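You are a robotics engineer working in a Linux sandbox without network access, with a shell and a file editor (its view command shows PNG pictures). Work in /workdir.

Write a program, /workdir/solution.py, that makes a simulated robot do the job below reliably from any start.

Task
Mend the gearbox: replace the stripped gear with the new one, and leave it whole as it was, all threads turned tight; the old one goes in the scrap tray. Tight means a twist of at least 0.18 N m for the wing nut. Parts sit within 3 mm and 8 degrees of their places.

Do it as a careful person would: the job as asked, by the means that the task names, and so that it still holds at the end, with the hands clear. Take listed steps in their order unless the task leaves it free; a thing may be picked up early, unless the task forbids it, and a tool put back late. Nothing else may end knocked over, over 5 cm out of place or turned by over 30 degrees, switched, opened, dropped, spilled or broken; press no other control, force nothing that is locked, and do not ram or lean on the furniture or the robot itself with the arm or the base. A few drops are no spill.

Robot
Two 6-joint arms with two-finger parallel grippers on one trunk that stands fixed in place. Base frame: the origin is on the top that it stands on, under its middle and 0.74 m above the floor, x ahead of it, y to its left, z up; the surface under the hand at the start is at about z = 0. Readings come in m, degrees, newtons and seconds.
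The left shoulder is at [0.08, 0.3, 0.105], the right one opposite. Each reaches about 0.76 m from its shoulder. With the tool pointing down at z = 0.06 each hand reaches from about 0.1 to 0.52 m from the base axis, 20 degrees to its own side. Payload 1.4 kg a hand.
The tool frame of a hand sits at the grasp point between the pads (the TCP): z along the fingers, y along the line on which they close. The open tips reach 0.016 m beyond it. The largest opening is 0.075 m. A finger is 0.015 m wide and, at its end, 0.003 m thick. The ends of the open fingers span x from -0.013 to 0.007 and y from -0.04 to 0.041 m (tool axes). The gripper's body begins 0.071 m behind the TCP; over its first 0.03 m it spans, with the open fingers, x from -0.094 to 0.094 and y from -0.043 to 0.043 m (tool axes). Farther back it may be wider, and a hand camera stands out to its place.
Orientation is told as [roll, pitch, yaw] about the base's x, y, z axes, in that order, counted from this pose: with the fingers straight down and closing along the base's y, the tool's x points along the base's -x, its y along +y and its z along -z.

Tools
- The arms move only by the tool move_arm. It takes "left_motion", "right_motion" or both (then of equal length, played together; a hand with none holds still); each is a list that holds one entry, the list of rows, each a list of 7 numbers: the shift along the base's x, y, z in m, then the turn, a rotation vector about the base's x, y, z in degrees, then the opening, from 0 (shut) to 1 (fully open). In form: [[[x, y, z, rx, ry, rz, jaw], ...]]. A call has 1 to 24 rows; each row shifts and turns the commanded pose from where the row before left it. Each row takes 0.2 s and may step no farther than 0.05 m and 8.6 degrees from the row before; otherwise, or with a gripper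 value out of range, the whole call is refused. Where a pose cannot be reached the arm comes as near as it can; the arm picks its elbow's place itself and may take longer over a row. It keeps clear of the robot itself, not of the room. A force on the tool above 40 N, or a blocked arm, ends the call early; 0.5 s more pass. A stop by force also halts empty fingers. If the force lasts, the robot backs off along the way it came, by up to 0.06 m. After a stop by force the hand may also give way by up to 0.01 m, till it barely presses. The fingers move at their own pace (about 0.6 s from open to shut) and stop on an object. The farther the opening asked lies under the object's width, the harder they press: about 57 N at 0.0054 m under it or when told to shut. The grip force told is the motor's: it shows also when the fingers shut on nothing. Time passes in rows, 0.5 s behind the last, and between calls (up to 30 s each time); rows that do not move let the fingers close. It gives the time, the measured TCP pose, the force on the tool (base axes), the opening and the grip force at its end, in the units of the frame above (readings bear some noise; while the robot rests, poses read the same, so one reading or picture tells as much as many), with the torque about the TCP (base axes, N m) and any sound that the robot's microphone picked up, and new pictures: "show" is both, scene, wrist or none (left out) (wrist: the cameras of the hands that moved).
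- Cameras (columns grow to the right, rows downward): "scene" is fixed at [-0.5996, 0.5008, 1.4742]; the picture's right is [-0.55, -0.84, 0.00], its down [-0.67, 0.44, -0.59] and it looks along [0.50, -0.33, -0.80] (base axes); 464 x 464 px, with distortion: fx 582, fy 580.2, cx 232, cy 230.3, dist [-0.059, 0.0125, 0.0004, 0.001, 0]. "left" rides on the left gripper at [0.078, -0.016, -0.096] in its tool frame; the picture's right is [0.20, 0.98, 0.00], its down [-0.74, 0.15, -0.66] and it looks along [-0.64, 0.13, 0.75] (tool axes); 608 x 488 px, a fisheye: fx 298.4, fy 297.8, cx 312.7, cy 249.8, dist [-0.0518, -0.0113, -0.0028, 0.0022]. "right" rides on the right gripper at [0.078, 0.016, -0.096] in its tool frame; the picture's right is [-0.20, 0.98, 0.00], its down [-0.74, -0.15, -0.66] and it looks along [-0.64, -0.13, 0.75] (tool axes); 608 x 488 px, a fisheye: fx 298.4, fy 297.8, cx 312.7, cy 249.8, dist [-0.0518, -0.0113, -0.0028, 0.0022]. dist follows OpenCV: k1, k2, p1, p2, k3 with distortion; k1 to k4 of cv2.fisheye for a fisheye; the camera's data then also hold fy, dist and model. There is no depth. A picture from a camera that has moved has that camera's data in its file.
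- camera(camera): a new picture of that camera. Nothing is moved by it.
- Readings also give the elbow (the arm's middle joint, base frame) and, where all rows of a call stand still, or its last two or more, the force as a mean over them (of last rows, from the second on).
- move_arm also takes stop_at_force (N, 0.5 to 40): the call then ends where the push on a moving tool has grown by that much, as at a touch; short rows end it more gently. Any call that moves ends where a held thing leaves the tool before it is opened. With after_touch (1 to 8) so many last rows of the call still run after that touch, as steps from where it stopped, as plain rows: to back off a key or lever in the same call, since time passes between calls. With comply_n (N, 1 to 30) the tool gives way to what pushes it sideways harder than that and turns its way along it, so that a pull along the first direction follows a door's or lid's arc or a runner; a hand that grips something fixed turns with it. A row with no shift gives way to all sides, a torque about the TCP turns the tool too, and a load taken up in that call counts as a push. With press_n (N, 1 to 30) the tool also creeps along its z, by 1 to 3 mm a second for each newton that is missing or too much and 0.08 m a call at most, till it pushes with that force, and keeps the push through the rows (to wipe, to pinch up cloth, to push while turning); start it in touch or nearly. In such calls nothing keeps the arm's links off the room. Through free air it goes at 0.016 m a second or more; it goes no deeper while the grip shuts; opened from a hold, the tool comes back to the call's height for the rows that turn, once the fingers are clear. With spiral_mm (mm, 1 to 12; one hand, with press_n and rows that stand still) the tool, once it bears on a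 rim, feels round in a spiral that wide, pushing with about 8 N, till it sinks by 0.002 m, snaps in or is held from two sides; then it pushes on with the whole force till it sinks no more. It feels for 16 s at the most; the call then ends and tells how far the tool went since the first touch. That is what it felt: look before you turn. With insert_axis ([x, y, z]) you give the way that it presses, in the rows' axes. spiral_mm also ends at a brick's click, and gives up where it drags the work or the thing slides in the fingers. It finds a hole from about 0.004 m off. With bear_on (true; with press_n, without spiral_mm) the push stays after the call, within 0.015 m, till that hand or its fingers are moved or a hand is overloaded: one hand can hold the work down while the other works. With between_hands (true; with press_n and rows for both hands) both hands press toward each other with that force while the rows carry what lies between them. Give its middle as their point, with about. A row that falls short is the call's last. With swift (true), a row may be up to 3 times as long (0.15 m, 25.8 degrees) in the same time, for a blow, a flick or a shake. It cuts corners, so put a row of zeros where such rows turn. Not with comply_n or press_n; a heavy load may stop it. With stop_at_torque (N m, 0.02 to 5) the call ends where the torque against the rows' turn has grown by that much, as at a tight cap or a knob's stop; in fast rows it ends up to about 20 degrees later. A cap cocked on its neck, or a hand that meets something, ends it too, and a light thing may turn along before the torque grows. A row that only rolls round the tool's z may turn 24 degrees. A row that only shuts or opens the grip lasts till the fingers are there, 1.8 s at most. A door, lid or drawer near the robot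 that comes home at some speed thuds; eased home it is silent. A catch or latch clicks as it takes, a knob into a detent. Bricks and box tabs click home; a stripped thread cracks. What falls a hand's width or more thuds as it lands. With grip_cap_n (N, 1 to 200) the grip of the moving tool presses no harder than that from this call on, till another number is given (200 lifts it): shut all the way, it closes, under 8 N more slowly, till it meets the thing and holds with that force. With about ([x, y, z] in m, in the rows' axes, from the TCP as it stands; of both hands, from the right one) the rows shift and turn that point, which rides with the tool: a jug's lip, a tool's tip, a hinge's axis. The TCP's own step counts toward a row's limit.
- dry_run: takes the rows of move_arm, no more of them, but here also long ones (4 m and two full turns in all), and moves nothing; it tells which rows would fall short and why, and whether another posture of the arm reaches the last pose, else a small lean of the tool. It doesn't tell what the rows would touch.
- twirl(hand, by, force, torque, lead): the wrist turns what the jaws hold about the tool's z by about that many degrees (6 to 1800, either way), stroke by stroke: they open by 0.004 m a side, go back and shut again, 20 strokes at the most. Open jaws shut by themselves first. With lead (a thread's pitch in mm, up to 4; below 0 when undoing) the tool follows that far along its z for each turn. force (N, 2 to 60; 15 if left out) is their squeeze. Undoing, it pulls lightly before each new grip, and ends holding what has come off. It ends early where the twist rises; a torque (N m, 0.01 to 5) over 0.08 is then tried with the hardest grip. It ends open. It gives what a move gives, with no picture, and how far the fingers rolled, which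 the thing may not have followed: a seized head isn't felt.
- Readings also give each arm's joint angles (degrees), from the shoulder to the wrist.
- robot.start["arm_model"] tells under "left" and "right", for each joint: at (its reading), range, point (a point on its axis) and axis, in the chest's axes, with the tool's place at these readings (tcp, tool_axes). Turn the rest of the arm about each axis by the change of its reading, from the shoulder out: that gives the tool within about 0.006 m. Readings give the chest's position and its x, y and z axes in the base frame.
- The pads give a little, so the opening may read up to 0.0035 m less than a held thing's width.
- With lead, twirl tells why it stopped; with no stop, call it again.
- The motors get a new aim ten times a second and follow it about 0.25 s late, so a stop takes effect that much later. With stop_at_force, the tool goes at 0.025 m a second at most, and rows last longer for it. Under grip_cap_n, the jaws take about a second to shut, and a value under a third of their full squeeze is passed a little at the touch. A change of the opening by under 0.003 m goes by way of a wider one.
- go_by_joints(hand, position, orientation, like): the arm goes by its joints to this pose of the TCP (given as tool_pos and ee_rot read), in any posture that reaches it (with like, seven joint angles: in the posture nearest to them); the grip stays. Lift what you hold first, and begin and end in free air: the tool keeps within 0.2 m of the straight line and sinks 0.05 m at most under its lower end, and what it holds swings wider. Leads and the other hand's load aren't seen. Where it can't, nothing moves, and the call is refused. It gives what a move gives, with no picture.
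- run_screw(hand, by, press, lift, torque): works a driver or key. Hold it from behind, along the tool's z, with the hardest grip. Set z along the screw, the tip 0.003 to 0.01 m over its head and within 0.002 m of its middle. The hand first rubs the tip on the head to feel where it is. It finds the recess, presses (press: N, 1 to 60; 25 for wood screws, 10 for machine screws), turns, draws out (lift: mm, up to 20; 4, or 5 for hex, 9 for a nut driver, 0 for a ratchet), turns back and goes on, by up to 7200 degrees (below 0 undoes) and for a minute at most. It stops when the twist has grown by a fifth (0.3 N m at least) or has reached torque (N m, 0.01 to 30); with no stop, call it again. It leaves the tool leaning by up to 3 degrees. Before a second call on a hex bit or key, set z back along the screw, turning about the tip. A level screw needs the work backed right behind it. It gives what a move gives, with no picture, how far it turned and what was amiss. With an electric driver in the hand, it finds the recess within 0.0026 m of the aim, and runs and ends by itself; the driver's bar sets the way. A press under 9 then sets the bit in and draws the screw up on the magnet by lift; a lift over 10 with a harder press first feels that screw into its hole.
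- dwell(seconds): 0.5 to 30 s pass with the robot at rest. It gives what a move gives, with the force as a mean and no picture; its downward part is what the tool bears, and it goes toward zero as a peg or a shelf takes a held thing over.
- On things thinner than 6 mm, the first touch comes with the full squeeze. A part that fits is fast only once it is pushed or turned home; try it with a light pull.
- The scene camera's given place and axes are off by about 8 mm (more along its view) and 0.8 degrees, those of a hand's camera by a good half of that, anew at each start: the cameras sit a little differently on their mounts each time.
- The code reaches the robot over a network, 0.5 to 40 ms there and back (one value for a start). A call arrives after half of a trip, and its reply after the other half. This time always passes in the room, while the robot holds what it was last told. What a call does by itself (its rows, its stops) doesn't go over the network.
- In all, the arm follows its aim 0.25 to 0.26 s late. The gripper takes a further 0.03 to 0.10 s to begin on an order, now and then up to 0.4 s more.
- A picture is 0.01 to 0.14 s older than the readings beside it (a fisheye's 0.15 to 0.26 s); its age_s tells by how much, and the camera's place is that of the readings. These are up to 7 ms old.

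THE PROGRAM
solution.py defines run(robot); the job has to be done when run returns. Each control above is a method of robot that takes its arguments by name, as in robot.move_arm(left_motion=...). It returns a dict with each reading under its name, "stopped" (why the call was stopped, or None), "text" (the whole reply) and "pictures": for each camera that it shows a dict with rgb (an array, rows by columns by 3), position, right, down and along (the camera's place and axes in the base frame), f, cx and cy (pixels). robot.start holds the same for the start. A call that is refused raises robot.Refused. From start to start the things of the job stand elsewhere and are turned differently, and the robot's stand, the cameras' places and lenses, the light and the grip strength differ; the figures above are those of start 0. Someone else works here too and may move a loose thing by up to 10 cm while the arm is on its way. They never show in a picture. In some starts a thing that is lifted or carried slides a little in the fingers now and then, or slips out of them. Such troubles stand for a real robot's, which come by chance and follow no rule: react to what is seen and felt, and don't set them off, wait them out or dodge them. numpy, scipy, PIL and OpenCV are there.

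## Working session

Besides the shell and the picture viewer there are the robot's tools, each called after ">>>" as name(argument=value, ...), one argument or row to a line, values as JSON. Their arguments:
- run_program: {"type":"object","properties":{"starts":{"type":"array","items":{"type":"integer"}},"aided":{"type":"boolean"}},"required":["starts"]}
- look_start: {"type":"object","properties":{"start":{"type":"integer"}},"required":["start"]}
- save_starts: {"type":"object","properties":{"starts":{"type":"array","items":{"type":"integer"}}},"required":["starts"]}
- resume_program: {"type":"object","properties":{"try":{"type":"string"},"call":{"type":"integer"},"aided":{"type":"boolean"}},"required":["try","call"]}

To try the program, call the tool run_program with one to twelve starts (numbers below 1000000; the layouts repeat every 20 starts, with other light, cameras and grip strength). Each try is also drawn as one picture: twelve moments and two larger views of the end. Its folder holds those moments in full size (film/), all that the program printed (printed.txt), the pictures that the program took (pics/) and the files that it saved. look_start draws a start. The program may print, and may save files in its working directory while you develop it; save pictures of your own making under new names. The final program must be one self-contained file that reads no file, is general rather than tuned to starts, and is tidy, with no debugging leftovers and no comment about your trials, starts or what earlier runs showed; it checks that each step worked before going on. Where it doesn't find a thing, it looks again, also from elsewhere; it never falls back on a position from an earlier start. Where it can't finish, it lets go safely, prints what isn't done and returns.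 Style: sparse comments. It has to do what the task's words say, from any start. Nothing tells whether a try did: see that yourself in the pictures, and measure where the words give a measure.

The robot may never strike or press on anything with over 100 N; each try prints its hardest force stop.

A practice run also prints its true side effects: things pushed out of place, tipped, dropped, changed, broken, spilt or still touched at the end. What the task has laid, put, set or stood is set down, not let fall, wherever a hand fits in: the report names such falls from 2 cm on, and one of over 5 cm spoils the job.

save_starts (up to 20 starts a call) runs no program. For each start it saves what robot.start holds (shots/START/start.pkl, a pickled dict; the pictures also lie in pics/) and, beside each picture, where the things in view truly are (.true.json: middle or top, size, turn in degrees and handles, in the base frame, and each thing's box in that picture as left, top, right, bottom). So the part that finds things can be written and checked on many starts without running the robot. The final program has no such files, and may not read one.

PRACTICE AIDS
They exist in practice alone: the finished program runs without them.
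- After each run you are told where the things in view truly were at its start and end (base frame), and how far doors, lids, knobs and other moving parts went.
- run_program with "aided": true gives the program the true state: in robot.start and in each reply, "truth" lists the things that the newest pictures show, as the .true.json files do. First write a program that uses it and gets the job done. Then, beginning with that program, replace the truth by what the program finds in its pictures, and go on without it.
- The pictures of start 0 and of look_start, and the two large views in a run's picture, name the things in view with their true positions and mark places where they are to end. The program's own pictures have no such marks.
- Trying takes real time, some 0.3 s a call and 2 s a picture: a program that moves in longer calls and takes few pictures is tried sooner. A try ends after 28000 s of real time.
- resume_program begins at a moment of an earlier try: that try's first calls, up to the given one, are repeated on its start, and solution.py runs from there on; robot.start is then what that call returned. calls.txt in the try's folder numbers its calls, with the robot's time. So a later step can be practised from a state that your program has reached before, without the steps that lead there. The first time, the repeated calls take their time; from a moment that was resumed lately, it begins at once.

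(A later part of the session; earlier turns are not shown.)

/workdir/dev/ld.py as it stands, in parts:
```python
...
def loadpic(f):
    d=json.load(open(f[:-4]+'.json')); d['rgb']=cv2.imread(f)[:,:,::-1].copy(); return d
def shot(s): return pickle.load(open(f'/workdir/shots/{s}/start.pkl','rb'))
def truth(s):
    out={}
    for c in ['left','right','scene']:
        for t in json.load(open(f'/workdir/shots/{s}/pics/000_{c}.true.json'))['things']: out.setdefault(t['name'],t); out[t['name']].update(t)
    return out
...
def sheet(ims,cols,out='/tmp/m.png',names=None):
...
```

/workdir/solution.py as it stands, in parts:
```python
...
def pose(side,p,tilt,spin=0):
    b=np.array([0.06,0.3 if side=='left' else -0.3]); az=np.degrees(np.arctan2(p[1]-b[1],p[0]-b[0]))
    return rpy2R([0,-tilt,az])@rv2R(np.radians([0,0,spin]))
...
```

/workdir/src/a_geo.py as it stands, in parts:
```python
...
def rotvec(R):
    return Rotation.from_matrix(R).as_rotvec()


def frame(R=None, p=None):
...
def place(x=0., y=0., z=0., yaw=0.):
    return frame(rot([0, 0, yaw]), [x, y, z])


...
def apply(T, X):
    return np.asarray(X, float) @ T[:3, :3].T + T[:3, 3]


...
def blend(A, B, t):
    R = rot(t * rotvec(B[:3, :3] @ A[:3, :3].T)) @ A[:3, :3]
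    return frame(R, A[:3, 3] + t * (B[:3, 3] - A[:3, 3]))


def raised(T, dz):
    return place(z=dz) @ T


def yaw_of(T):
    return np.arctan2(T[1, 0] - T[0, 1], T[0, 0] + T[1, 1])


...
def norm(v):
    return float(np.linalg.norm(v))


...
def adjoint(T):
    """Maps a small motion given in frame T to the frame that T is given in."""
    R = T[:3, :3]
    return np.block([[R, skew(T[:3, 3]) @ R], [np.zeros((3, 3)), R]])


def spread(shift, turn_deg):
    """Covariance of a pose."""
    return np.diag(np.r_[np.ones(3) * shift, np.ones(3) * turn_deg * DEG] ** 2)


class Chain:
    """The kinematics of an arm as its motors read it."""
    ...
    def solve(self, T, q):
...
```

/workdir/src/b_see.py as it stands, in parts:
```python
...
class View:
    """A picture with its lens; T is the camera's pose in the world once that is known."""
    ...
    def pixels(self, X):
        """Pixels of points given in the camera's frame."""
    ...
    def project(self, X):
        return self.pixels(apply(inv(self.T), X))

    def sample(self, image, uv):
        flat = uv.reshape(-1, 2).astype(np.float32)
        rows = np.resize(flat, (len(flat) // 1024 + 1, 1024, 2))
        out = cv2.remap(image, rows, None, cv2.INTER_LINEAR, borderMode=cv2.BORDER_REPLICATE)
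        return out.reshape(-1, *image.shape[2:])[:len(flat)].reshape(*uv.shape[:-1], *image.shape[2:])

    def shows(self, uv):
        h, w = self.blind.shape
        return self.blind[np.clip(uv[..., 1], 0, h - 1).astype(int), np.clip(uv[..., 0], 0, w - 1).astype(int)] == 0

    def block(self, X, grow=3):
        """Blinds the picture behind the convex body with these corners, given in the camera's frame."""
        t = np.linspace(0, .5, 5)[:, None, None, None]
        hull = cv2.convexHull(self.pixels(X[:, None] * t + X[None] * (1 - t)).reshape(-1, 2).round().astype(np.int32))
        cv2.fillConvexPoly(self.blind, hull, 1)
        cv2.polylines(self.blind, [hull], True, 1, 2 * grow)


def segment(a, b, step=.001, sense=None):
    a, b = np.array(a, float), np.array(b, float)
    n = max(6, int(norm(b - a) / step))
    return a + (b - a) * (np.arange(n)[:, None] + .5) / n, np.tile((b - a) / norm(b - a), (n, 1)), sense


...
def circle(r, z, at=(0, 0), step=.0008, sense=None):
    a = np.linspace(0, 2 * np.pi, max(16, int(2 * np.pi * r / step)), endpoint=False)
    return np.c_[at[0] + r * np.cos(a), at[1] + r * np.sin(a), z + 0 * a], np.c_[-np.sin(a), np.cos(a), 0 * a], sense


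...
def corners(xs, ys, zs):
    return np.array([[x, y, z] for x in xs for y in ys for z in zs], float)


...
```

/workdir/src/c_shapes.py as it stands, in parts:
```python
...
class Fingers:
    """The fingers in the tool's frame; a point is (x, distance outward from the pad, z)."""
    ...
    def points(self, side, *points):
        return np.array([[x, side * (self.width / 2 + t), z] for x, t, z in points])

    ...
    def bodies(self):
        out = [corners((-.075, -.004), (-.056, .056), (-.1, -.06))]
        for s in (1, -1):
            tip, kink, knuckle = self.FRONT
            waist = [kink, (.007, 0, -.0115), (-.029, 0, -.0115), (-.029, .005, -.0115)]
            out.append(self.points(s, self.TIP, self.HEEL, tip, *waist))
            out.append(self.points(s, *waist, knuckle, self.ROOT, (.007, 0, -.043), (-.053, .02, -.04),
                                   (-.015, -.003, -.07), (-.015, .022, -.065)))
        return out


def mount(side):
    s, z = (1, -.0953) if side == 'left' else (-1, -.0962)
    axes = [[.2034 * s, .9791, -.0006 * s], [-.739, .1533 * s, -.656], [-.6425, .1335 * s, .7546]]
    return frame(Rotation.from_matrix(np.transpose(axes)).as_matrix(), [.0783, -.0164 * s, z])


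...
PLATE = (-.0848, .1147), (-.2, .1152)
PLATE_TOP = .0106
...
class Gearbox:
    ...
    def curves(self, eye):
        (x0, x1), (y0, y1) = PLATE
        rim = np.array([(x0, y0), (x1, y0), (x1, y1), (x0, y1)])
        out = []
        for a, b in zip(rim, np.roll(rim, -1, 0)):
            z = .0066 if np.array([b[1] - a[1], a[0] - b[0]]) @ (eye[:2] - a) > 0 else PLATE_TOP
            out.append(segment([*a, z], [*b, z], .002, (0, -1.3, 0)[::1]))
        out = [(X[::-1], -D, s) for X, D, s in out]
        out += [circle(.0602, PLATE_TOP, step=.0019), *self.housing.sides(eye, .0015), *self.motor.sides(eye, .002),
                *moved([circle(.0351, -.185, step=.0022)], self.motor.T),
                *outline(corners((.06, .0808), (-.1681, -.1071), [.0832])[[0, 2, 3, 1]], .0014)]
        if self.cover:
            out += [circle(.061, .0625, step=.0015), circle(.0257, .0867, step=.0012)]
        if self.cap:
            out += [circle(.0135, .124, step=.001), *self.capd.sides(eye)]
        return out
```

View /tmp/m.png

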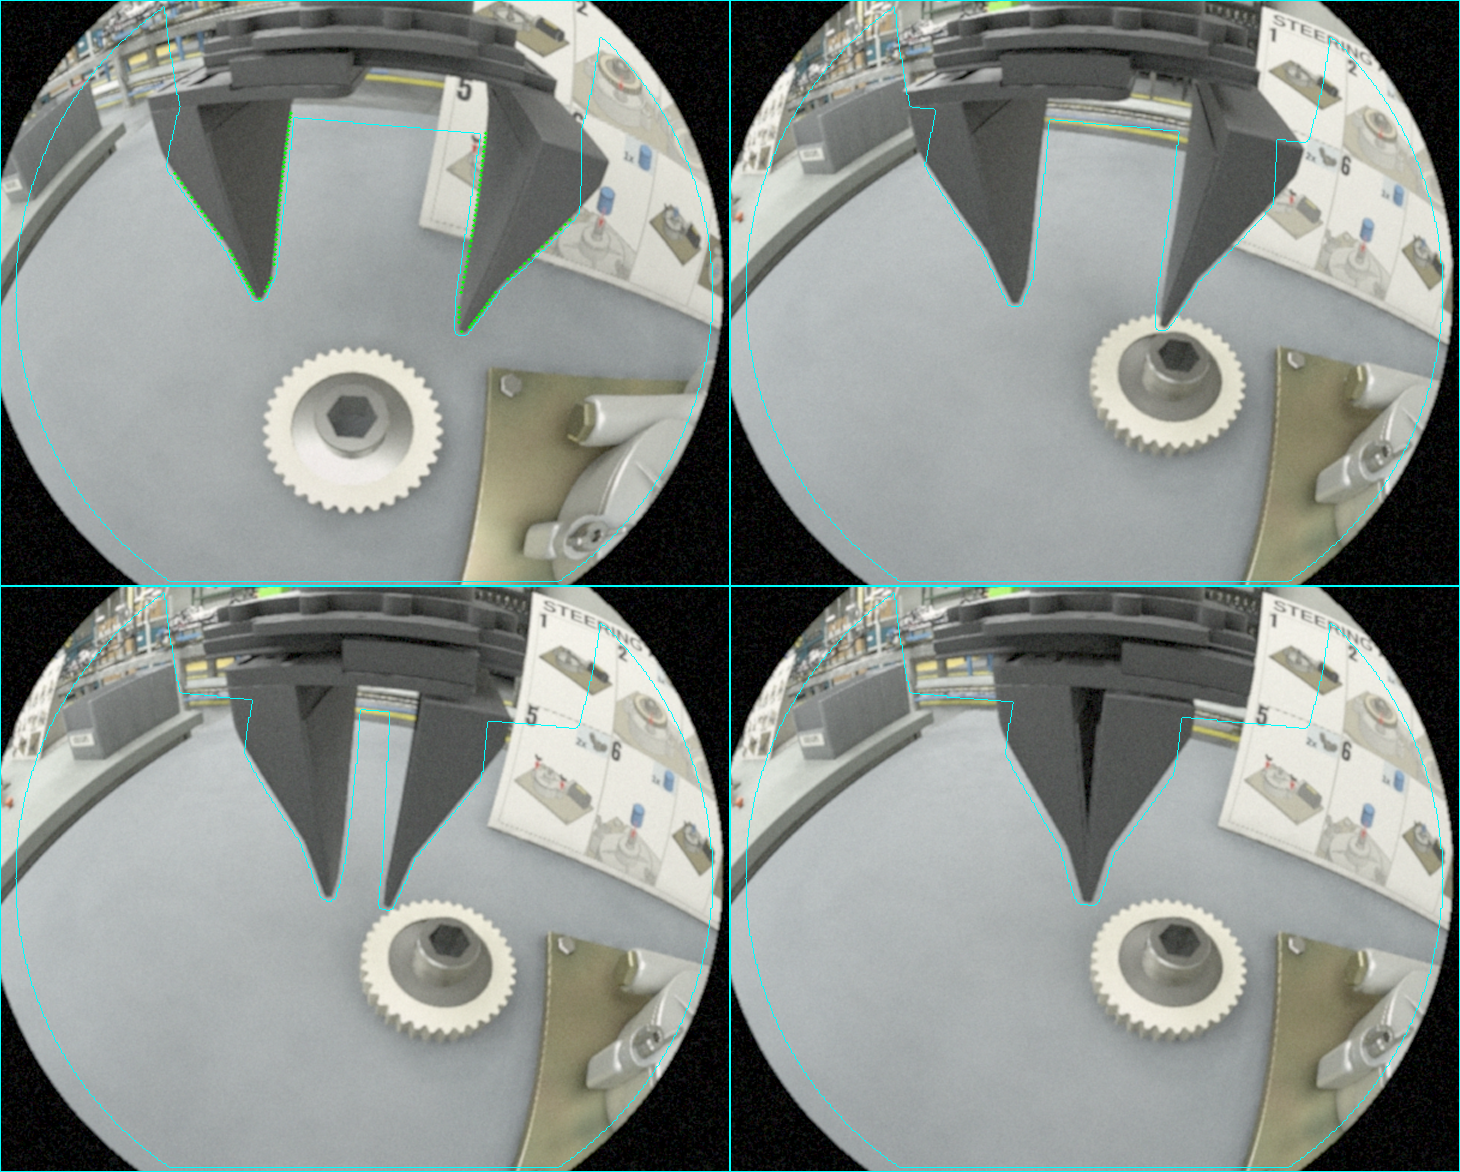

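```bash
cd /workdir/src && python - <<'E'
s=open('c_shapes.py').read()
s=s.replace("""(.007, 0, -.043), (-.053, .02, -.04),
                                   (-.015, -.003, -.07), (-.015, .022, -.065)))""","""(.007, .004, -.043), (-.053, .02, -.04),
                                   (.005, .027, -.055), (-.015, .003, -.07), (-.015, .022, -.065)))""")
s=s.replace("""            out.append(segment([*a, z], [*b, z], .002, (0, -1.3, 0)[::1]))
        out = [(X[::-1], -D, s) for X, D, s in out]
""","""            out.append(segment([*a, z], [*b, z], .002, (0, 1.3, 0)))
""")
open('c_shapes.py','w').write(s)
E
cat > d_find.py <<'E'
# ---------------------------------------------------------------- finding things

def grid(*axes):
    return np.stack(np.meshgrid(*axes, indexing='ij'), -1).reshape(-1, len(axes))


def span(half, step):
    return np.arange(-round(half / step), round(half / step) + 1) * step


def yellowness(view):
    """How much more yellow than the table each pixel is; blue is below zero."""
    s = cv2.GaussianBlur(view.smooth, (0, 0), 1) + 8
    tint = np.log(s[..., :2].min(2) / s[..., 2])
    uv = view.project(grid(np.arange(-.2, .2, .01), np.arange(-.5, .5, .01), [0]))
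    tint -= np.percentile(view.sample(tint, uv[view.shows(uv)]), 30)
    return np.where(view.blind, 0, np.clip(tint, -.45, .45)).astype(np.float32)


def match_gearbox(view, tint, poses):
    """Picks, of poses in the camera's frame, the one that best shows the yellowish plate and the blue cap."""
    (x0, x1), (y0, y1) = PLATE
    P = grid(np.arange(x0 - .0325, x1 + .04, .022), np.arange(y0 - .0325, y1 + .04, .022), [PLATE_TOP])
    inside = (P[:, 0] > x0) & (P[:, 0] < x1) & (P[:, 1] > y0) & (P[:, 1] < y1)
    covered = np.hypot(P[:, 0], P[:, 1]) < .07
    covered |= inside & (P[:, 0] > .03) & (P[:, 1] < .06)
    weight = np.where(inside, 1 / (inside & ~covered).sum(), -1 / (~inside).sum())[~covered]
    P = np.vstack([P[~covered], corners((-.005, .005), (-.005, .005), (.102, .116))])
    weight = np.r_[weight, np.full(8, -.04)]
    scores = np.concatenate([view.sample(tint, view.pixels(P @ C[:, :3, :3].transpose(0, 2, 1) + C[:, None, :3, 3])) @ weight
                             for C in np.array_split(poses, len(poses) // 1000 + 1)])
    return poses[scores.argmax()], scores.max()


def places(*axes):
    x, y, yaw = grid(*axes).T
    T = np.tile(np.eye(4), (len(x), 1, 1))
    T[:, 0, 0] = T[:, 1, 1] = np.cos(yaw)
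    T[:, 1, 0], T[:, 0, 1], T[:, 0, 3], T[:, 1, 3] = np.sin(yaw), -np.sin(yaw), x, y
    return T


def find_gearbox(view):
    """The gearbox's pose in the base frame, from the scene camera."""
    to_camera = inv(view.T)
    view.T = place(-.3) @ view.T
    tint = yellowness(view)
    C, _ = match_gearbox(view, tint, to_camera @ places(np.arange(.12, .55, .02), span(.3, .02), span(np.pi, 12 * DEG)))
    C, score = match_gearbox(view, tint, C @ places(span(.02, .005), span(.02, .005), span(10 * DEG, 2 * DEG)))
    fit = Fit(view, Gearbox(), C, spread([.01, .01, .001], [.05, .05, 3]), sigmas=(3, 2, 1.2))
    view.T = inv(fit.C)
    G = inv(to_camera) @ fit.C
    return place(G[0, 3], G[1, 3], 0, yaw_of(G)) if score > .15 else None


E
cat > e_arm.py <<'E'
# ---------------------------------------------------------------- the arms

class Trouble(Exception):
    pass


class Arm:
    """Moves a hand in the world frame, learning from its camera how far the readings are off.

    The filter's state: the base's pose, each joint's offset, gain and flex, the camera's mount,
    and a local error that fades as the arm moves on.
    """
    FLEX = np.array([-.36, -.07, -.06, -.13, -.15, -.41])
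    FRICTION = np.array([.35, .8, .95, .85, .4, .65]) * DEG
    LOCAL = spread(.0005, .14)

    def __init__(self, robot, side, gearbox):
        self.robot, self.side, self.chain = robot, side, Chain(robot.start, side)
        self.world = inv(gearbox)
        self.base = apply(self.world, self.chain.points[0] * [1, 1, 0])
        self.mount = mount(side)
        self.x = np.zeros(36)
        self.P = np.diag(np.r_[.02, .02, .005, np.array([.6, 1.2, 2.5, 1, 1, 1, 3.5, 1.5, 1.5]) * DEG,
                               [.006] * 3, [.012] * 3, np.abs(self.FLEX) * .4, [.0015] * 3, [.25 * DEG] * 3, [0] * 6] ** 2)
        self.P[30:, 30:] = self.LOCAL
        self.push = {1: self.FRICTION.copy(), -1: -self.FRICTION}
        self.jaw, self.aim = 1., None
        self.read(robot.start)
        self.q_start, self.q_seen = self.q, self.q

    def read(self, reply):
        s = self.side
        self.reply, self.width = reply, reply[s + '_width']
        R = Rotation.from_euler('xyz', reply[s + '_ee_rot'], degrees=True).as_matrix() @ DOWN
        self.reading = frame(R, reply[s + '_tool_pos'])
        q = np.radians(reply[s + '_joint angles'])[Chain.JOINTS]
        fine = self.chain.solve(self.reading, q)
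        self.q = q if fine is None else fine
        if self.aim is None:
            self.aim, self.q_aim = self.reading, self.q
        self.lag = np.clip(self.q_aim - self.q, -3 * self.FRICTION, 3 * self.FRICTION)

    def fade(self, q):
        return np.exp(-np.abs(q - self.q_seen).max() / (25 * DEG))

    def camera_at(self, q, lag, x):
        true_q = q + x[6:12] + x[12:18] * (q - self.q_start) + (self.FLEX + x[18:24]) * lag
        return exp(x[:6]) @ self.world @ self.chain.pose(true_q) @ exp(x[30:] * self.fade(q)) @ self.mount @ exp(x[24:30])

    def tool_at(self, q, lag):
        return self.camera_at(q, lag, self.x) @ inv(self.mount)

    @property
    def tool(self):
        return self.tool_at(self.q, self.lag)

    def joints_for(self, T, q, lag=0.):
        for _ in range(3):
            q = self.chain.solve(self.chain.pose(q) @ inv(self.tool_at(q, lag)) @ T, q)
            if q is None:
                return None
        return q

    def room(self, T):
        """How far the joints stay from their limits at this pose; below zero where it is out of reach."""
        q = self.q_start + [self.bearing(T[:3, 3]) + yaw_of(inv(self.world)), 0, 0, 0, 0, 0]
        q = self.joints_for(T, q)
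        return -1. if q is None else self.chain.room(q) - 2.5 * DEG

    def bearing(self, p):
        return np.arctan2(p[1] - self.base[1], p[0] - self.base[0])

    def facing(self, p, tilt=0., spin=0.):
        """The pose at p with the fingers tilted away from the arm's base."""
        return frame(rot([0, 0, self.bearing(p) + spin]) @ rot([0, -tilt, 0]) @ DOWN, p)

    # seeing

    def snap(self):
        view = View(self.robot.camera(camera=self.side)['pictures'][self.side])
        for body in Fingers(self.width).bodies():
            view.block(apply(inv(self.mount), body))
        view.T = self.camera_at(self.q, self.lag, self.x)
        dev_view(self, view)  # dev
        return view

    def measure_mount(self, picture):
        nominal = mount(self.side)
        cov = adjoint(nominal) @ spread([.004, .004, .007], .5) @ adjoint(nominal).T
        fits = [Fit(View(picture), Fingers(self.width), inv(nominal), cov, sigmas=(8, 4, 2, 1.2, 1.2),
                    start=frame(p=[0, 0, dz]) @ inv(nominal)) for dz in (0, -.008, .008)]
        best = max(fits, key=lambda f: f.score)
        self.mount = inv(best.C)
        return best.score

    def locate(self, view, shape, others=(), search=False):
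        """Corrects the view's pose, and the arm's model, by the gearbox in the picture."""
        fade = self.fade(self.q)
        self.x[30:] *= fade
        self.P[30:] *= fade
        self.P[:, 30:] *= fade
        self.P[30:, 30:] += self.LOCAL * (1.02 - fade ** 2)
        self.q_seen = self.q
        C0 = inv(self.camera_at(self.q, self.lag, self.x))
        H = np.transpose([log(inv(C0) @ inv(self.camera_at(self.q, self.lag, self.x + d))) for d in np.eye(36) * 1e-4]) / 1e-4
        cov = H @ self.P @ H.T
        if search:
            turns = np.tile(np.eye(4), (31 * 31 * 5, 1, 1))
            turns[:, :3, :3] = Rotation.from_rotvec(grid(span(15, 1), span(15, 1), span(5, 2.5)), degrees=True).as_matrix()
            C, _ = match_gearbox(view, yellowness(view), turns @ C0)
            fits = [Fit(view, shape, C0, cov, others, (10, 7, 4, 2, 1.5, 1.2), frame(p=[0, 0, dz]) @ C) for dz in (0, -.012, .012)]
        else:
            fits = [Fit(view, shape, C0, cov, others, s) for s in ((3, 2, 1.2), (8, 5, 3, 2, 1.2))]
        fit = max(fits, key=lambda f: f.score)
        dev_fit('box', view, fit, inv(C0) @ fit.C)  # dev
        if fit.score < .4 or fit.count < 40:
            return False
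        info = fit.info @ np.linalg.inv(np.eye(6) + spread(.0001, .04) @ fit.info)
        seen = log(inv(C0) @ fit.C)
        gain = self.P @ H.T @ np.linalg.inv(cov)
        self.x += gain @ seen
        self.P -= gain @ (cov - np.linalg.inv(np.linalg.inv(cov) + info)) @ gain.T
        self.P = (self.P + self.P.T) / 2
        for _ in range(2):
            self.x += gain @ (seen - log(inv(C0) @ inv(self.camera_at(self.q, self.lag, self.x))))
        view.T = inv(fit.C)
        return True

    # moving

    def send(self, aims, hold=0, **options):
        """Runs through these joint aims, one row each; False where the robot stopped short."""
        rows, last = [], self.aim
        for q in aims:
            T = self.chain.pose(q)
            shift, turn = T[:3, 3] - last[:3, 3], np.degrees(rotvec(T[:3, :3] @ last[:3, :3].T))
            n = int(max(norm(shift) / .049, norm(turn) / 8.4)) + 1
            rows += [[*(shift / n).tolist(), *(turn / n).tolist(), self.jaw]] * n
            last, self.q_aim = T, q
        self.aim = last
        rows += [[0.] * 6 + [self.jaw]] * hold
        for i in range(0, len(rows), 24):
            reply = self.robot.move_arm(**{self.side + '_motion': [rows[i:i + 24]]}, **options)
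            short = bool(reply['stopped']) or any('out of reach' in key for key in reply)
            if short:
                self.aim = None
            self.read(reply)
            if short:
                dev_note('SHORT', reply['text'])  # dev
                return False
        return True

    def lead(self, turn, least):
        """How far ahead of each joint its aim has to be to overcome the friction."""
        middle = (self.push[1] + self.push[-1]) / 2
        return np.where(turn > least, self.push[1], np.where(turn < -least, self.push[-1], middle))

    def move(self, *poses, step=.03, hold=1, free=True, **options):
        """Moves straight from pose to pose. free: nothing touches, so what is missing at the end is friction."""
        last, path = self.tool, [self.q]
        for T in poses:
            d = log(inv(last) @ T)
            n = int(max(norm(d[:3]) / step, norm(d[3:]) / (step * 220 * DEG))) + 1
            for t in np.arange(1, n + 1) / n:
                path.append(self.joints_for(blend(last, T, t), path[-1]))
                if path[-1] is None or self.chain.room(path[-1]) < .3 * DEG:
                    raise Trouble(f'the {self.side} hand cannot reach {np.round(T[:3, 3], 3)}')
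            last = T
        path = np.array(path)
        path[0] += self.FLEX * self.lag
        turns = [path[min(i + 2, len(path) - 1)] - path[max(0, min(i, len(path) - 4))] for i in range(len(path) - 1)]
        leads = np.array([self.lead(turn, .06 * DEG) for turn in turns])
        goals = path[1:] - (self.FLEX + self.x[18:24]) * leads
        limits = self.chain.limits + [.2 * DEG, -.2 * DEG]
        done = self.send(np.clip(goals + leads, *limits.T), hold, **options)
        missing = goals[-1] - self.q
        dev_note('move', len(goals), np.degrees(turns[-1]), np.degrees(leads[-1]), np.degrees(missing), self.error(poses[-1]))  # dev
        if done and free:
            for s in (1, -1):
                change = np.where(s * turns[-1] > .06 * DEG, np.clip(.6 * missing, -.3 * DEG, .3 * DEG), 0)
                self.push[s] = self.push[s] + change
                self.push[-s] = self.push[-s] + .3 * change
        return done

    def error(self, T):
        here = self.tool
        return np.r_[T[:3, 3] - here[:3, 3], rotvec(T[:3, :3] @ here[:3, :3].T)]

    def settle(self, T, within=.0005, tries=6):
        for _ in range(tries):
            e = self.error(T)
            if norm(e[:3]) < within and norm(e[3:]) < within * 12:
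                return True
            self.move(T, step=.01, hold=2)
        return False

    def rest(self, hold=0):
        """Takes the strain off the joints."""
        self.send([self.q + self.lead(np.zeros(6), 1)], hold)

    def grip(self, opening, hold=0, **options):
        self.jaw = float(np.clip(opening / .075, 0, 1))
        return self.send([], hold + 1, **options)


E
cat > /workdir/dev/hooks.py <<'E'
import pickle as _pk, time as _tm, base64 as _b64, zlib as _zl, traceback as _tb
np.set_printoptions(precision=4, suppress=True, linewidth=220)
_D = dict(log=[], views=[], fits=[], n=0, f=open('dev.txt', 'w'), t0=_tm.time())
class Log:
    def __init__(s, robot):
        s._r = robot; s.start = robot.start; s.Refused = robot.Refused
        _D['log'].append(('start', {}, s._strip(robot.start)))
    def _strip(s, r):
        r = dict(r); r['pictures'] = {c: {k: v for k, v in p.items() if k != 'rgb'} for c, p in r.get('pictures', {}).items()}
        return r
    def __getattr__(s, name):
        if name.startswith('__'): raise AttributeError(name)
        def f(**kw):
            r = getattr(s._r, name)(**kw); _D['log'].append((name, kw, s._strip(r))); _D['n'] += 1
            if r.get('truth'): _D['truth'] = r['truth']
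            if 'time_s' in r: _D['time'] = r['time_s']
            return r
        return f
def dev_note(*a):
    print(_D['n'], *a, file=_D['f'], flush=True)
def dev_view(arm, view):
    view.id = len(_D['views'])
    _D['views'].append(dict(n=_D['n'], side=arm.side if arm else 'scene', T=view.T.copy(), mount=arm and arm.mount, width=arm and arm.width, q=arm and arm.q, lag=arm and arm.lag, truth=_D.get('truth'), fits=[], view=view))
    dev_note('view', view.id, arm.side if arm else 'scene')
def dev_fit(name, view, fit, d=None):
    dev_note('fit', name, round(fit.score, 2), fit.count, '' if d is None else np.r_[(apply(d, [0, 0, .09]) - [0, 0, .09]) * 1000, np.degrees(log(d)[3:])].round(2))
    if hasattr(view, 'id') and fit.count and fit.edges.count:
        _D['views'][view.id]['fits'].append(dict(name=name, C=fit.C, score=fit.score, uv=view.pixels(apply(fit.C, fit.edges.X)).astype(np.float32), merit=fit.merit.astype(np.float32)))
    dev_flush(2)
def dev_flush(keep=0):
    for v in _D['views'][:len(_D['views']) - keep]:
        if 'view' in v: v['T'] = v.pop('view').T
def dev_save():
    dev_flush()
    _pk.dump(dict(log=_D['log'], views=_D['views']), open('log.pkl', 'wb'))
    dev_note('real', round(_tm.time() - _D['t0']), 'sim', _D.get('time'))
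class _P(_pk.Pickler):
    def persistent_id(s, o):
        if isinstance(o, Log): return 'robot'
        if isinstance(o, type) and o.__name__ in globals() and globals()[o.__name__] is o and o.__module__ == Log.__module__: return o.__name__
def dev_mark(name, state):
    _P(open(f'mark_{name}_{_D["n"]}.pkl', 'wb')).dump(state); dev_note('MARK', name)
def dev_load(robot):
    import io
    class U(_pk.Unpickler):
        def persistent_load(s, k): return robot if k == 'robot' else globals()[k]
    _D['n'] = _N0
    return U(io.BytesIO(_zl.decompress(_b64.b64decode(_STATE)))).load()
E
cat > /workdir/dev/build.py <<'E'
# build.py main.py [markfile]  -> dev solution ;  build.py final
import sys,glob,base64,zlib,re
src=''.join(open(f).read() for f in sorted(glob.glob('/workdir/src/[a-z]_*.py')))
if sys.argv[1]=='final':
    src=''.join(l for l in src.splitlines(True) if not l.rstrip().endswith('# dev')).rstrip()+'\n'
    out=sys.argv[2] if len(sys.argv)>2 else '/workdir/solution.py'
    open(out,'w').write(src); sys.exit()
src+=open('/workdir/dev/hooks.py').read()
if len(sys.argv)>2:
    n=int(sys.argv[2][:-4].split('_')[-1]); print('call',n)
    src+=f'_N0={n}\n_STATE={base64.b64encode(zlib.compress(open(sys.argv[2],"rb").read()))!r}\n'
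src+=open(sys.argv[1]).read()+'''
def run(robot):
    robot = Log(robot)
    try: main(robot)
    except Exception: dev_note(_tb.format_exc()); print(_tb.format_exc()[-600:])
    finally: dev_save()
'''
compile(src,'s','exec'); open('/workdir/solution.py','w').write(src)
E
cat >> /workdir/dev/ld.py <<'E'
def dev_note(*a): pass
def dev_view(*a): pass
def dev_fit(*a): pass
def lastrun(k=-1): return sorted(glob.glob('/workdir/runs/*'),key=os.path.getmtime)[k]
class Run:
    def __init__(s,run):
        s.dir=run if run.startswith('/') else '/workdir/runs/'+run.replace('runs/',''); d=pickle.load(open(s.dir+'/log.pkl','rb')); s.log=d['log']; s.views=d['views']
        fs={c:sorted(glob.glob(f'{s.dir}/pics/*_{c}.png'),key=lambda f:int(os.path.basename(f).split('_')[0])) for c in ['left','right','scene']}
        for c in fs:
            vs=[v for v in s.views if v['side']==c]
            for v,f in zip(vs[::-1],fs[c][::-1]): v['file']=f
    def view(s,i):
        d=s.views[i]; v=View(loadpic(d['file'])); v.T=d['T']; v.d=d
        if d['side']!='scene':
            for b in Fingers(d['width']).bodies(): v.block(apply(inv(d['mount']),b))
        return v
    def draw(s,i,sc=1,fits=True,at=None,h=120,gam=1,shapes=()):
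        v=s.view(i); im=draw(v,(),sc,flip=False,gam=gam,shapes=shapes)
        for f in v.d['fits'] if fits else []:
            for u,w in zip(f['uv'],f['merit']):
                p=(u+.5)*sc-.5; cv2.circle(im,tuple((p*8).astype(int)),7,((0,255,0) if f['name']=='box' else (255,255,0)) if w>.3 else (0,0,255),-1,cv2.LINE_AA,3)
        if at is not None:
            u=v.project(np.array(at,float)) if len(at)==3 else at; im=cv2.getRectSubPix(im,(int(2*h*sc),int(2*h*sc)),(float((u[0]+.5)*sc-.5),float((u[1]+.5)*sc-.5)))
        return np.ascontiguousarray(im[::-1,::-1]) if v.fisheye else im
    def show(s,ids=None,cols=3,**kw):
        ids=range(len(s.views)) if ids is None else ids; sheet([s.draw(i,**kw) for i in ids],cols,names=[f"{i} n{s.views[i]['n']} "+' '.join(f"{f['name']} {f['score']:.2f}" for f in s.views[i]['fits']) for i in ids])
E
cd /workdir; cat > /tmp/t.py <<'E'
exec(open('dev/ld.py').read())
for s in range(20):
    st=shot(s); t=time.time(); v=View(st['pictures']['scene']); G=find_gearbox(v); tr=truth(s)['gearbox cover']['centre']
    class R: start=st
    sc=[]
    for side in ['left','right']:
        A=Arm(R,side,G); sc.append(A.measure_mount(st['pictures'][side]))
    print(s,(G[:2,3]-tr[:2])*1000,round(yaw_of(G)/DEG,1),round(time.time()-t,2),np.round(sc,2))
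E
python /tmp/t.py
```

```text
0 [-10.2575   5.6058] 0.1 0.94 [0.87 0.91]
1 [-1.4524 -7.2498] -0.0 0.78 [0.79 0.77]
2 [12.6131 -9.0779] -0.0 0.91 [0.94 0.89]
3 [15.6773  8.9435] 0.2 0.9 [0.94 0.92]
4 [ -7.023  -28.9945] -1.1 0.69 [0.94 0.93]
5 [  8.6731 -10.7953] 0.7 0.48 [0.95 0.91]
6 [ 4.7557 -2.7098] 0.1 0.44 [0.95 0.92]
7 [-1.0799  6.36  ] 0.0 0.44 [0.95 0.91]
8 [7.8043 1.1679] 0.1 0.47 [0.88 0.94]
9 [ 9.7289 -3.5668] -0.5 0.46 [0.94 0.92]
10 [  1.7954 -23.9526] 0.2 0.44 [0.95 0.82]
11 [ -7.8624 -17.0178] 0.3 0.42 [0.93 0.84]
12 [4.4993 2.9222] 0.7 0.42 [0.95 0.88]
13 [8.9065 3.689 ] -0.2 0.41 [0.93 0.87]
14 [ 6.09  11.196] -0.3 0.4 [0.92 0.88]
15 [11.9975 -1.2916] -1.3 0.42 [0.93 0.78]
16 [  3.4933 -12.5334] -0.1 0.35 [0.95 0.93]
17 [ 7.1733 16.0271] 0.9 0.43 [0.94 0.9 ]
18 [ 2.6171 12.2919] 0.8 0.44 [0.95 0.87]
19 [6.14   0.7008] 1.5 0.44 [0.94 0.88]
```

```bash
cd /workdir; mkdir -p exp; cat > exp/e1.py <<'E'
def tr(name): 
    return [(t['centre'],t['yaw'],t['tilt']) for t in _D.get('truth',[]) if t['name']==name]
def least_tilt(A,p,spin=0):
    for t in np.arange(0,40,2.5)*DEG:
        if A.room(A.facing(p,t,spin))>0: return t
def main(robot):
    v=View(robot.start['pictures']['scene']); G=find_gearbox(v)
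    arms={s:Arm(robot,s,G) for s in ('left','right')}
    box=Gearbox()
    for side in ('right','left'):
        A=arms[side]; dev_note(side,A.measure_mount(robot.start['pictures'][side]))
        home=A.tool; u=-A.base/norm(A.base); D=norm(A.base); w=np.cross(UP,u)
        first=True
        up=A.facing(A.base+(home[:3,3]-A.base)*[.8,.8,0]+.17*UP,12*DEG); A.move(up)
        for r,l,z,t,sp in [(D-.09,0,.19,15,0),(D-.08,.05,.17,10,-30),(D-.08,-.05,.17,10,30),(D-.02,0,.17,22,0)]:
            p=A.base+u*min(r,.38)+w*l+z*UP; t=max(t*DEG,least_tilt(A,p,sp*DEG))
            A.move(A.facing(p,t,sp*DEG),hold=2); dev_note('loc',A.locate(A.snap(),box,search=first)); first=False
        if side=='right': A.move(up)
    t=least_tilt(A,[0,0,.16]); dev_note('tilt',t/DEG)
    T=A.facing([0,0,.11],t); A.jaw=.6
    A.move(raised(T,.04),hold=2); A.locate(A.snap(),box)
    A.move(T,step=.01,hold=2); dev_note(A.settle(T)); A.locate(A.snap(),box); dev_note(A.settle(T)); A.rest(); dev_note('rest',A.error(T))
    dev_note(A.robot.dry_run(left_motion=[[[0,0,0.001,0,0,0,.6]]])['text'])
    A.grip(0); dev_note(A.reply['text'],A.error(T)); A.locate(A.snap(),box)
    A.move(raised(T,.045),step=.005,hold=2,free=False); dev_note(A.reply['text']); box=Gearbox(cap=False); A.locate(A.snap(),box); dev_note(tr('spline cap'))
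    dev_mark('cap',arms)
    P=A.facing([-.05,.3,.019],t)
    A.move(raised(P,.14)); A.move(raised(P,.02),hold=2); A.snap(); A.settle(raised(P,.02))
    A.move(raised(P,-.004),step=.003,hold=2,free=False); dev_note(A.reply['text']); A.rest(); A.grip(.05); A.snap()
    A.move(raised(P,.05),step=.01); A.snap(); dev_note(tr('spline cap'))
    A.move(raised(P,.14)); A.move(A.facing([0,.073,.14],5*DEG)); A.locate(A.snap(),box)
    dev_mark('parked',arms)
E
python dev/build.py exp/e1.py
```

```text
(no output)
```

>>> run_program(
  starts=[2],
  aided=true,
)

```text
start 2: the program ran to its end; ended at 64 s after 54 calls; force stops 0; side effects: none; picture: runs/006_start2/film.png
truly, at the start (base frame, m): new gear middle [0.371, 0.293, 0.018], turned 7.0 degrees; gearbox cover middle [0.31, 0.1, 0.072], turned -90.0 degrees; wing nut middle [0.31, 0.173, 0.073], turned -90.0 degrees; wing nut middle [0.31, 0.027, 0.073], turned -90.0 degrees; spline cap middle [0.31, 0.1, 0.108], turned -90.0 degrees; scrap tray top [0.32, -0.22, 0.004], turned -90.0 degrees; scrap tray middle [0.32, -0.22, 0.015], turned -90.0 degrees; parts bin middle [0.665, -0.43, 0.063], turned -88.0 degrees; leaflet middle [0.617, 0.052, 0.133], turned -98.0 degrees
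truly, at the end (base frame, m): new gear middle [0.371, 0.293, 0.018], turned 7.0 degrees; gearbox cover middle [0.31, 0.1, 0.072], turned -90.0 degrees; wing nut middle [0.31, 0.173, 0.073], turned -90.0 degrees; wing nut middle [0.31, 0.027, 0.073], turned -90.0 degrees; spline cap middle [0.26, 0.395, 0.016], turned -28.0 degrees; scrap tray top [0.32, -0.22, 0.004], turned -90.0 degrees; scrap tray middle [0.32, -0.22, 0.015], turned -90.0 degrees; leaflet middle [0.617, 0.052, 0.133], turned -98.0 degrees; parts bin middle [0.665, -0.43, 0.063], turned -88.0 degrees
```

```bash
cd /workdir; cut -c1-230 runs/006_start2/dev.txt; ls runs/006_start2; python -c "
exec(open('dev/ld.py').read())
R=Run('006_start2'); R.show([0,3,4,7,8,9,10,11,12,13,14,15],4,sc=.75)"
```

```text
0 right 0.8865601309920027
1 move 3 [  0.3807 -26.3058  20.7734  -6.9607   0.6033  -0.6658] [ 0.35 -0.8   0.95 -0.85  0.4  -0.65] [-0.1648  0.1185 -0.1568 -0.1719  0.2141 -0.0097] [ 0.0016 -0.0018  0.0002 -0.0042 -0.0041 -0.0046]
2 move 11 [ 10.8945  13.4181 -18.7621   4.4997  -0.6371  -4.0657] [ 0.2511  0.8213 -0.9782  0.8191 -0.3615 -0.6558] [-0.1754  0.5777 -0.5191  0.1461  0.1831 -0.1304] [ 0.0029  0.0002 -0.0015 -0.0058 -0.0014 -0.002 ]
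3 view 0 right
3 fit box 0.77 471 [-13.83   8.05   0.45   0.39   1.5   -0.35]
3 loc True
4 move 4 [ 5.9753  3.4205 -1.619   2.1422  3.6076 23.0404] [ 0.1459  1.1213 -1.2782  0.9067  0.5614  0.6248] [ 0.0143 -0.1245  0.2419 -0.2441  0.0378 -0.2296] [ 0.0003  0.     -0.0002  0.0011 -0.0025  0.0057]
5 view 1 right
5 fit box 0.68 499 [ 0.64  0.84  1.9   0.56 -0.2  -0.06]
5 loc True
6 move 7 [ -6.0025   0.6133  -0.8894   1.5899  -5.2781 -25.0304] [-0.4087  1.0466 -1.1331  0.7602 -0.2448 -0.7754] [ 0.1664 -0.3613  0.1381 -0.0487 -0.4104 -0.2105] [-0.0024  0.0013  0.0018  0.0089  0.0019  0.0107]
7 view 2 right
7 fit box 0.61 521 [ 1.29 -0.5   0.35 -0.01 -0.15 -0.04]
7 loc True
8 move 4 [  5.6677  -8.3935  11.8619 -11.8015   5.1599  21.7352] [ 0.1844 -0.7263  0.8343 -0.9795  0.5102  0.4491] [-0.0376 -0.4707 -0.2188  0.3577  0.0189  0.0763] [-0.0006 -0.0014  0.0041  0.005  -0.0028 -0.0027]
9 view 3 right
9 fit box 0.73 469 [ 1.73  1.77  0.85  0.18 -0.35 -0.09]
9 loc True
10 move 11 [-18.2814   1.895   -1.9657   2.7937   0.2398  -3.3625] [-0.3156  0.7451 -1.0896  0.7954  0.5216 -0.8879] [-0.1165  0.2165 -0.1908  0.1814 -0.4145  0.0048] [ 0.      0.0007 -0.0001  0.0081  0.0046 -0.0012]
10 left 0.9391197769699611
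11 move 3 [  0.4945 -25.7972  17.3817  -3.7738   0.8019  -0.7737] [ 0.35 -0.8   0.95 -0.85  0.4  -0.65] [-0.0351  0.1631 -0.0243 -0.0511  0.4595  0.1937] [ 0.0006  0.0015 -0.0006  0.0081  0.0015  0.0074]
12 move 6 [19.7689 -0.4905 -1.7544  0.817   0.7481  1.1104] [ 0.329  -0.7021 -0.9544  0.8408  0.6757  0.6849] [-0.3714  0.64   -0.6987 -0.0388 -0.0603 -0.7024] [ 0.0044 -0.0001  0.0007  0.0015 -0.0034 -0.0082]
13 view 4 left
13 fit box 0.74 446 [-12.14  -6.75   6.06  -3.21  -1.91   0.21]
13 loc True
14 move 3 [ -9.3735   1.6958   2.7883  -1.9297  -6.0057 -27.9276] [-0.4232  0.9194  0.8454 -0.8877 -0.3281 -0.6238] [-0.1648 -0.2712 -0.2676  0.3046 -0.4164 -0.3256] [-0.0006  0.0002  0.0023 -0.0084 -0.0005 -0.0053]
15 view 5 left
15 fit box 0.69 489 [-1.25  0.96 -1.59  0.24 -0.07 -0.37]
15 loc True
16 move 6 [10.4226  1.1435 -1.3099  1.3057  4.7229 28.8601] [ 0.0765  0.7567 -1.3025  0.8723  0.5646  0.3263] [ 0.3576  0.041   0.2201 -0.119   0.2577  0.5361] [-0.0012 -0.0011 -0.0012  0.0031 -0.0014  0.0058]
17 view 6 left
17 fit box 0.74 436 [-0.05  0.07 -0.1  -0.3   0.18  0.15]
17 loc True
18 move 4 [ -7.8014   0.3958   1.0645 -11.2023  -4.118  -21.3766] [-0.4577  0.7813  0.7245 -0.7263 -0.5316 -0.7291] [ 0.3435 -0.3328  0.2757 -0.2574 -0.193   0.1029] [-0.0021 -0.0022  0.0004 -0.0073 -0.0018 -0.0071]
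19 view 7 left
19 fit box 0.77 424 [ 1.65 -0.5   0.74 -0.18 -0.18 -0.01]
19 loc True
19 tilt 0.0
20 move 4 [ -0.0248  18.3581 -17.4907  15.375   -0.7285  -0.4192] [ 0.0506  0.5816 -1.1209  0.7546 -0.6474 -0.6674] [ 0.0859  0.4596 -0.0038  0.0075  0.1776  0.3831] [ 0.     -0.0006 -0.0025  0.0083  0.0044  0.0078]
21 view 8 left
21 fit box 0.65 447 [-2.16  1.16  0.85  0.17  0.24  0.07]
22 move 5 [ 0.1538  0.0624  5.64   -5.38    0.1152  0.4544] [ 0.3528  0.8573  0.8892 -0.8794  0.7164  0.7137] [-0.2308 -0.2958 -0.0786  0.1212 -0.122  -0.4377] [ 0.001   0.0015  0.002  -0.005  -0.002  -0.0057]
23 move 1 [-0.3098 -0.3175 -0.089   0.147  -0.1341 -0.659 ] [-0.2931 -0.474  -1.1373  0.7809 -0.5628 -0.5163] [-0.0857 -0.3436  0.1613 -0.5847 -0.137  -0.0458] [ 0.0016 -0.0011  0.0007 -0.0117 -0.0096  0.0007]
24 move 1 [-0.12   -0.368   0.1779 -0.6691 -0.1623 -0.0342] [-0.3446 -0.6802  0.8711 -0.8967 -0.645  -0.0505] [-0.091  -0.2857 -0.2435  0.1464 -0.0645  0.0861] [ 0.0005 -0.      0.0026 -0.0056 -0.0046  0.0042]
25 move 1 [-0.1275 -0.3032 -0.2634  0.1751 -0.0799  0.1243] [-0.3991 -0.8516 -1.0843  0.5073 -0.6837  0.4429] [ 0.0062 -0.0396 -0.1229 -0.1576  0.0252  0.2332] [ 0.0008 -0.001   0.0006 -0.0035 -0.005   0.0057]
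26 move 1 [ 0.0039 -0.0407 -0.1247 -0.1833  0.023   0.303 ] [-0.1059 -0.1579 -1.158  -0.8372 -0.0286  0.5828] [-0.0283 -0.0294  0.0393 -0.0569  0.0672 -0.3362] [ 0.0006  0.0006 -0.      0.0003 -0.0016 -0.0079]
27 move 1 [-0.0397 -0.0314  0.049  -0.0559  0.077  -0.5083] [-0.1059 -0.1579 -0.2122 -0.2344  0.6114 -0.5623] [-0.0716  0.0047  0.0627  0.0091 -0.1068 -0.3169] [ 0.0001  0.0006 -0.0003 -0.0008  0.0025 -0.0064]
28 move 1 [-0.0986  0.0053  0.0675  0.013  -0.1175 -0.4139] [-0.3954 -0.1579  0.71   -0.2344 -0.6878 -0.7525] [-0.0695 -0.0249 -0.073   0.0334  0.1389 -0.004 ] [ 0.0008  0.0006  0.0005  0.0013 -0.0027  0.0014]
28 False
29 view 9 left
29 fit box 0.66 368 [-0.2  -0.63 -0.15  0.06  0.    0.18]
30 move 1 [-0.0174  0.0756 -0.1789  0.0744  0.1964  0.241 ] [-0.133   0.5595 -1.1476  0.4025  0.5724  0.3233] [-0.0036  0.1278 -0.0057 -0.0228  0.0182  0.0598] [ 0.0001 -0.0001 -0.0007  0.0015  0.0012  0.0015]
31 move 1 [-0.0114  0.1377  0.003  -0.0313  0.0277  0.0972] [-0.133   0.6361 -0.243  -0.2433 -0.009   0.3592] [-0.0347  0.1124  0.0472  0.018   0.0328  0.0422] [-0.      0.0004 -0.0008  0.0026  0.0021  0.0019]
32 move 1 [-0.0538  0.1215  0.0516  0.0231  0.0376  0.0737] [-0.133   0.7035 -0.243  -0.2433 -0.009   0.3845] [-0.0675  0.1366 -0.0242  0.0705  0.0308  0.0188] [ 0.0002  0.0006 -0.0006  0.0027  0.0022  0.0021]
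33 move 1 [-0.0984  0.1477 -0.0243  0.0826  0.0353  0.0417] [-0.4372  0.7855 -0.243   0.3888 -0.009  -0.1686] [ 0.0338  0.0873  0.0364  0.0516  0.0398 -0.0908] [-0.0003  0.0003 -0.0006  0.0028  0.002  -0.0029]
34 move 1 [ 0.0242  0.095   0.0402  0.0539  0.0457 -0.1347] [-0.1198  0.8379 -0.243  -0.2232 -0.009  -0.7331] [0.056  0.0588 0.045  0.0747 0.0701 0.2232] [-0.0007  0.0001 -0.0004  0.0033  0.0017  0.004 ]
35 move 1 [0.0702 0.0645 0.0494 0.087  0.0805 0.2857] [ 0.1772  0.8732 -0.243   0.4198  0.5833  0.436 ] [-0.0693 -0.1682  0.0983 -0.0499  0.0365  0.2389] [ 0.      0.0004  0.0005 -0.0009 -0.0022  0.0073]
35 False
36 rest [-0.0004 -0.0001  0.0003  0.0004 -0.0015  0.0022]
37 every row is in reach
38 time_s: 44.3
left_tool_pos: [0.306, 0.0892, 0.1081]
left_ee_rot: [-1.6, -3.4, -38.1]
left_force: [-0.1, -0.3, -0.5]
left_mean force: [-0.15, 0.38, -0.15]
left_moment: [0.01, 0.0, -0.02]
left_width: 0.0254
left_grasp_force: 55.9
left_joint angles: [39.6, 17.9, 0.0, 87.1, 71.5, 88.5, 1.5]
left_elbow: [0.138, 0.2349, 0.356]
right_tool_pos: [0.3191, -0.2876, 0.1694]
right_ee_rot: [0.4, -11.5, 0.7]
right_force: [-2.7, 0.6, -1.3]
right_mean force: [-2.5, 0.2, -2.15]
right_moment: [0.0, -0.04, 0.01]
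right_width: 0.0749
right_grasp_force: 0.0
right_joint angles: [2.4, -2.9, 0.0, 96.4, 75.1, 90.0, 1.7]
right_elbow: [0.0659, -0.2999, 0.3689]
left joints allow a turn about the tool's z of: [120.0, -120.0]
chest position: [-0.0001, 0.0001, 0.105]
chest axes: [[1.0, 0.0, 0.0], [0.0, 1.0, 0.0], [0.0, 0.0, 1.0]] [-0.0005  0.0001  0.0002  0.0004 -0.0015  0.0021]
39 view 10 left
39 fit box 0.66 336 [ 0.09  0.29  0.03  0.02  0.01 -0.05]
40 move 10 [-0.0262  0.3832 -3.6011  3.2832  0.0251 -0.0157] [-0.1468  0.7722 -1.1511  0.3899  0.0053  0.0116] [0.0864 0.1898 0.1445 0.0339 0.0736 0.042 ] [-0.0006  0.     -0.0016  0.0056  0.0044 -0.0009]
40 time_s: 47.4
left_tool_pos: [0.306, 0.0909, 0.1547]
left_ee_rot: [-1.6, -3.5, -38.0]
left_force: [-4.2, 3.6, -3.1]
left_mean force: [-4.4, 3.07, -3.44]
left_moment: [-0.05, -0.01, 0.0]
left_width: 0.0254
left_grasp_force: 55.9
left_joint angles: [39.4, 18.3, 0.0, 76.0, 82.1, 88.5, 1.4]
left_elbow: [0.1399, 0.2352, 0.3561]
right_tool_pos: [0.3194, -0.2878, 0.1697]
right_ee_rot: [0.4, -11.5, 0.7]
right_force: [-3.1, -0.3, -2.1]
right_mean force: [-2.25, 0.29, -1.78]
right_moment: [-0.01, -0.03, -0.02]
right_width: 0.0749
right_grasp_force: 0.1
right_joint angles: [2.4, -2.9, 0.0, 96.4, 75.1, 90.0, 1.7]
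right_elbow: [0.0659, -0.2999, 0.3689]
left joints allow a turn about the tool's z of: [120.0, -120.0]
chest position: [-0.0001, 0.0001, 0.105]
chest axes: [[1.0, 0.0, 0.0], [0.0, 1.0, 0.0], [0.0, 0.0, 1.0]]
heard: pop
41 view 11 left
41 fit box 0.6 425 [ 0.45  0.12 -0.01  0.01 -0.03  0.04]
41 [([0.31, 0.1, 0.154], -90.0, 1)]
41 MARK cap
42 move 11 [-21.7786   2.1841  -2.0791   0.0378   0.4413  -5.0506] [-0.4293  0.7722 -1.1511 -0.2426  0.6052 -0.5562] [ 0.1822 -0.0298  0.1093  0.337  -0.5857 -0.1868] [-0.0006 -0.0032 -0.0001 -0.0142  0.0019 -0.0083]
43 move 5 [  0.1142   3.4536  13.4686 -17.0204  -0.4057  -0.1725] [ 0.1684  0.7544  0.6848 -0.8752 -0.6846 -0.6683] [-0.1956 -0.1113  0.0597  0.1839  0.0722  0.2431] [-0.0014  0.0003  0.0003  0.0001  0.003   0.0097]
44 view 12 left
45 move 1 [-0.2487 -0.1173  0.0619  0.2219  0.0872  0.2731] [-0.3552 -0.8369  0.7206  0.423   0.3182  0.5894] [ 0.0565 -0.022  -0.0016 -0.0474  0.0629 -0.0822] [ 0.0002  0.0001  0.      0.0018 -0.0006 -0.0031]
46 move 8 [ 0.0236  0.9198  1.3068 -2.3037  0.0274 -0.0426] [-0.13    0.6836  0.7197 -0.7733 -0.137   0.0015] [ 0.2115  0.5287  0.9238 -1.528   0.1174 -0.0662] [ 0.0006 -0.0003 -0.0063  0.0036 -0.0016 -0.0062]
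46 time_s: 56.2
left_tool_pos: [0.2586, 0.4051, 0.0167]
left_ee_rot: [-0.4, -3.7, 23.7]
left_force: [0.7, 0.2, 8.9]
left_mean force: [0.91, -0.49, 7.84]
left_moment: [0.09, 0.16, 0.02]
left_width: 0.0254
left_grasp_force: 55.4
left_joint angles: [-27.6, 1.3, 0.0, 128.2, 46.8, 89.4, -3.8]
left_elbow: [0.0829, 0.3121, 0.3691]
right_tool_pos: [0.3196, -0.2878, 0.17]
right_ee_rot: [0.4, -11.5, 0.7]
right_force: [-2.2, 1.0, -1.2]
right_mean force: [-2.06, 0.37, -1.45]
right_moment: [-0.01, -0.06, 0.01]
right_width: 0.0749
right_grasp_force: 0.0
right_joint angles: [2.4, -2.9, 0.0, 96.3, 75.1, 90.0, 1.7]
right_elbow: [0.0669, -0.2999, 0.3691]
left joints allow a turn about the tool's z of: [120.0, -130.0]
chest position: [-0.0001, 0.0001, 0.105]
chest axes: [[1.0, 0.0, 0.0001], [0.0, 1.0, 0.0001], [-0.0001, -0.0001, 1.0]]
49 view 13 left
50 move 5 [-0.0453 -1.9184 -4.75    6.8186  1.32   -0.4522] [-0.13   -0.8501 -1.0751  0.3945  0.3559 -0.5372] [ 0.004  -0.0877  0.0322  0.3003  0.432   0.2605] [-0.0019  0.0003  0.0005  0.0056  0.0083  0.0057]
51 view 14 left
51 [([0.26, 0.395, 0.016], -28.0, 0)]
52 move 4 [  0.0263  -0.247  -15.0972  15.9218   0.3738   0.2773] [-0.13   -0.9027 -1.0557  0.5747  0.6151  0.587 ] [-0.366   0.4304 -0.3148  0.5777 -0.0858 -0.1638] [-0.0017  0.0009  0.0002 -0.0077  0.0113  0.0044]
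53 move 8 [17.6012  8.4979 -7.2353 -3.028   0.1274 -1.227 ] [ 0.0613  0.7453 -1.2446 -0.6293  0.5636 -0.4104] [ 0.0655 -0.1733  0.1384  0.1382  0.0106 -0.1991] [-0.0013  0.0005  0.0003  0.0015  0.0015 -0.0059]
54 view 15 left
54 fit box 0.77 414 [ 0.21  0.14 -0.69  0.35  0.03 -0.1 ]
54 MARK parked
54 real 106 sim 63.7
calls.txt
dev.txt
film
film.png
log.pkl
mark_cap_41.pkl
mark_parked_54.pkl
pics
printed.txt
solution.py
```

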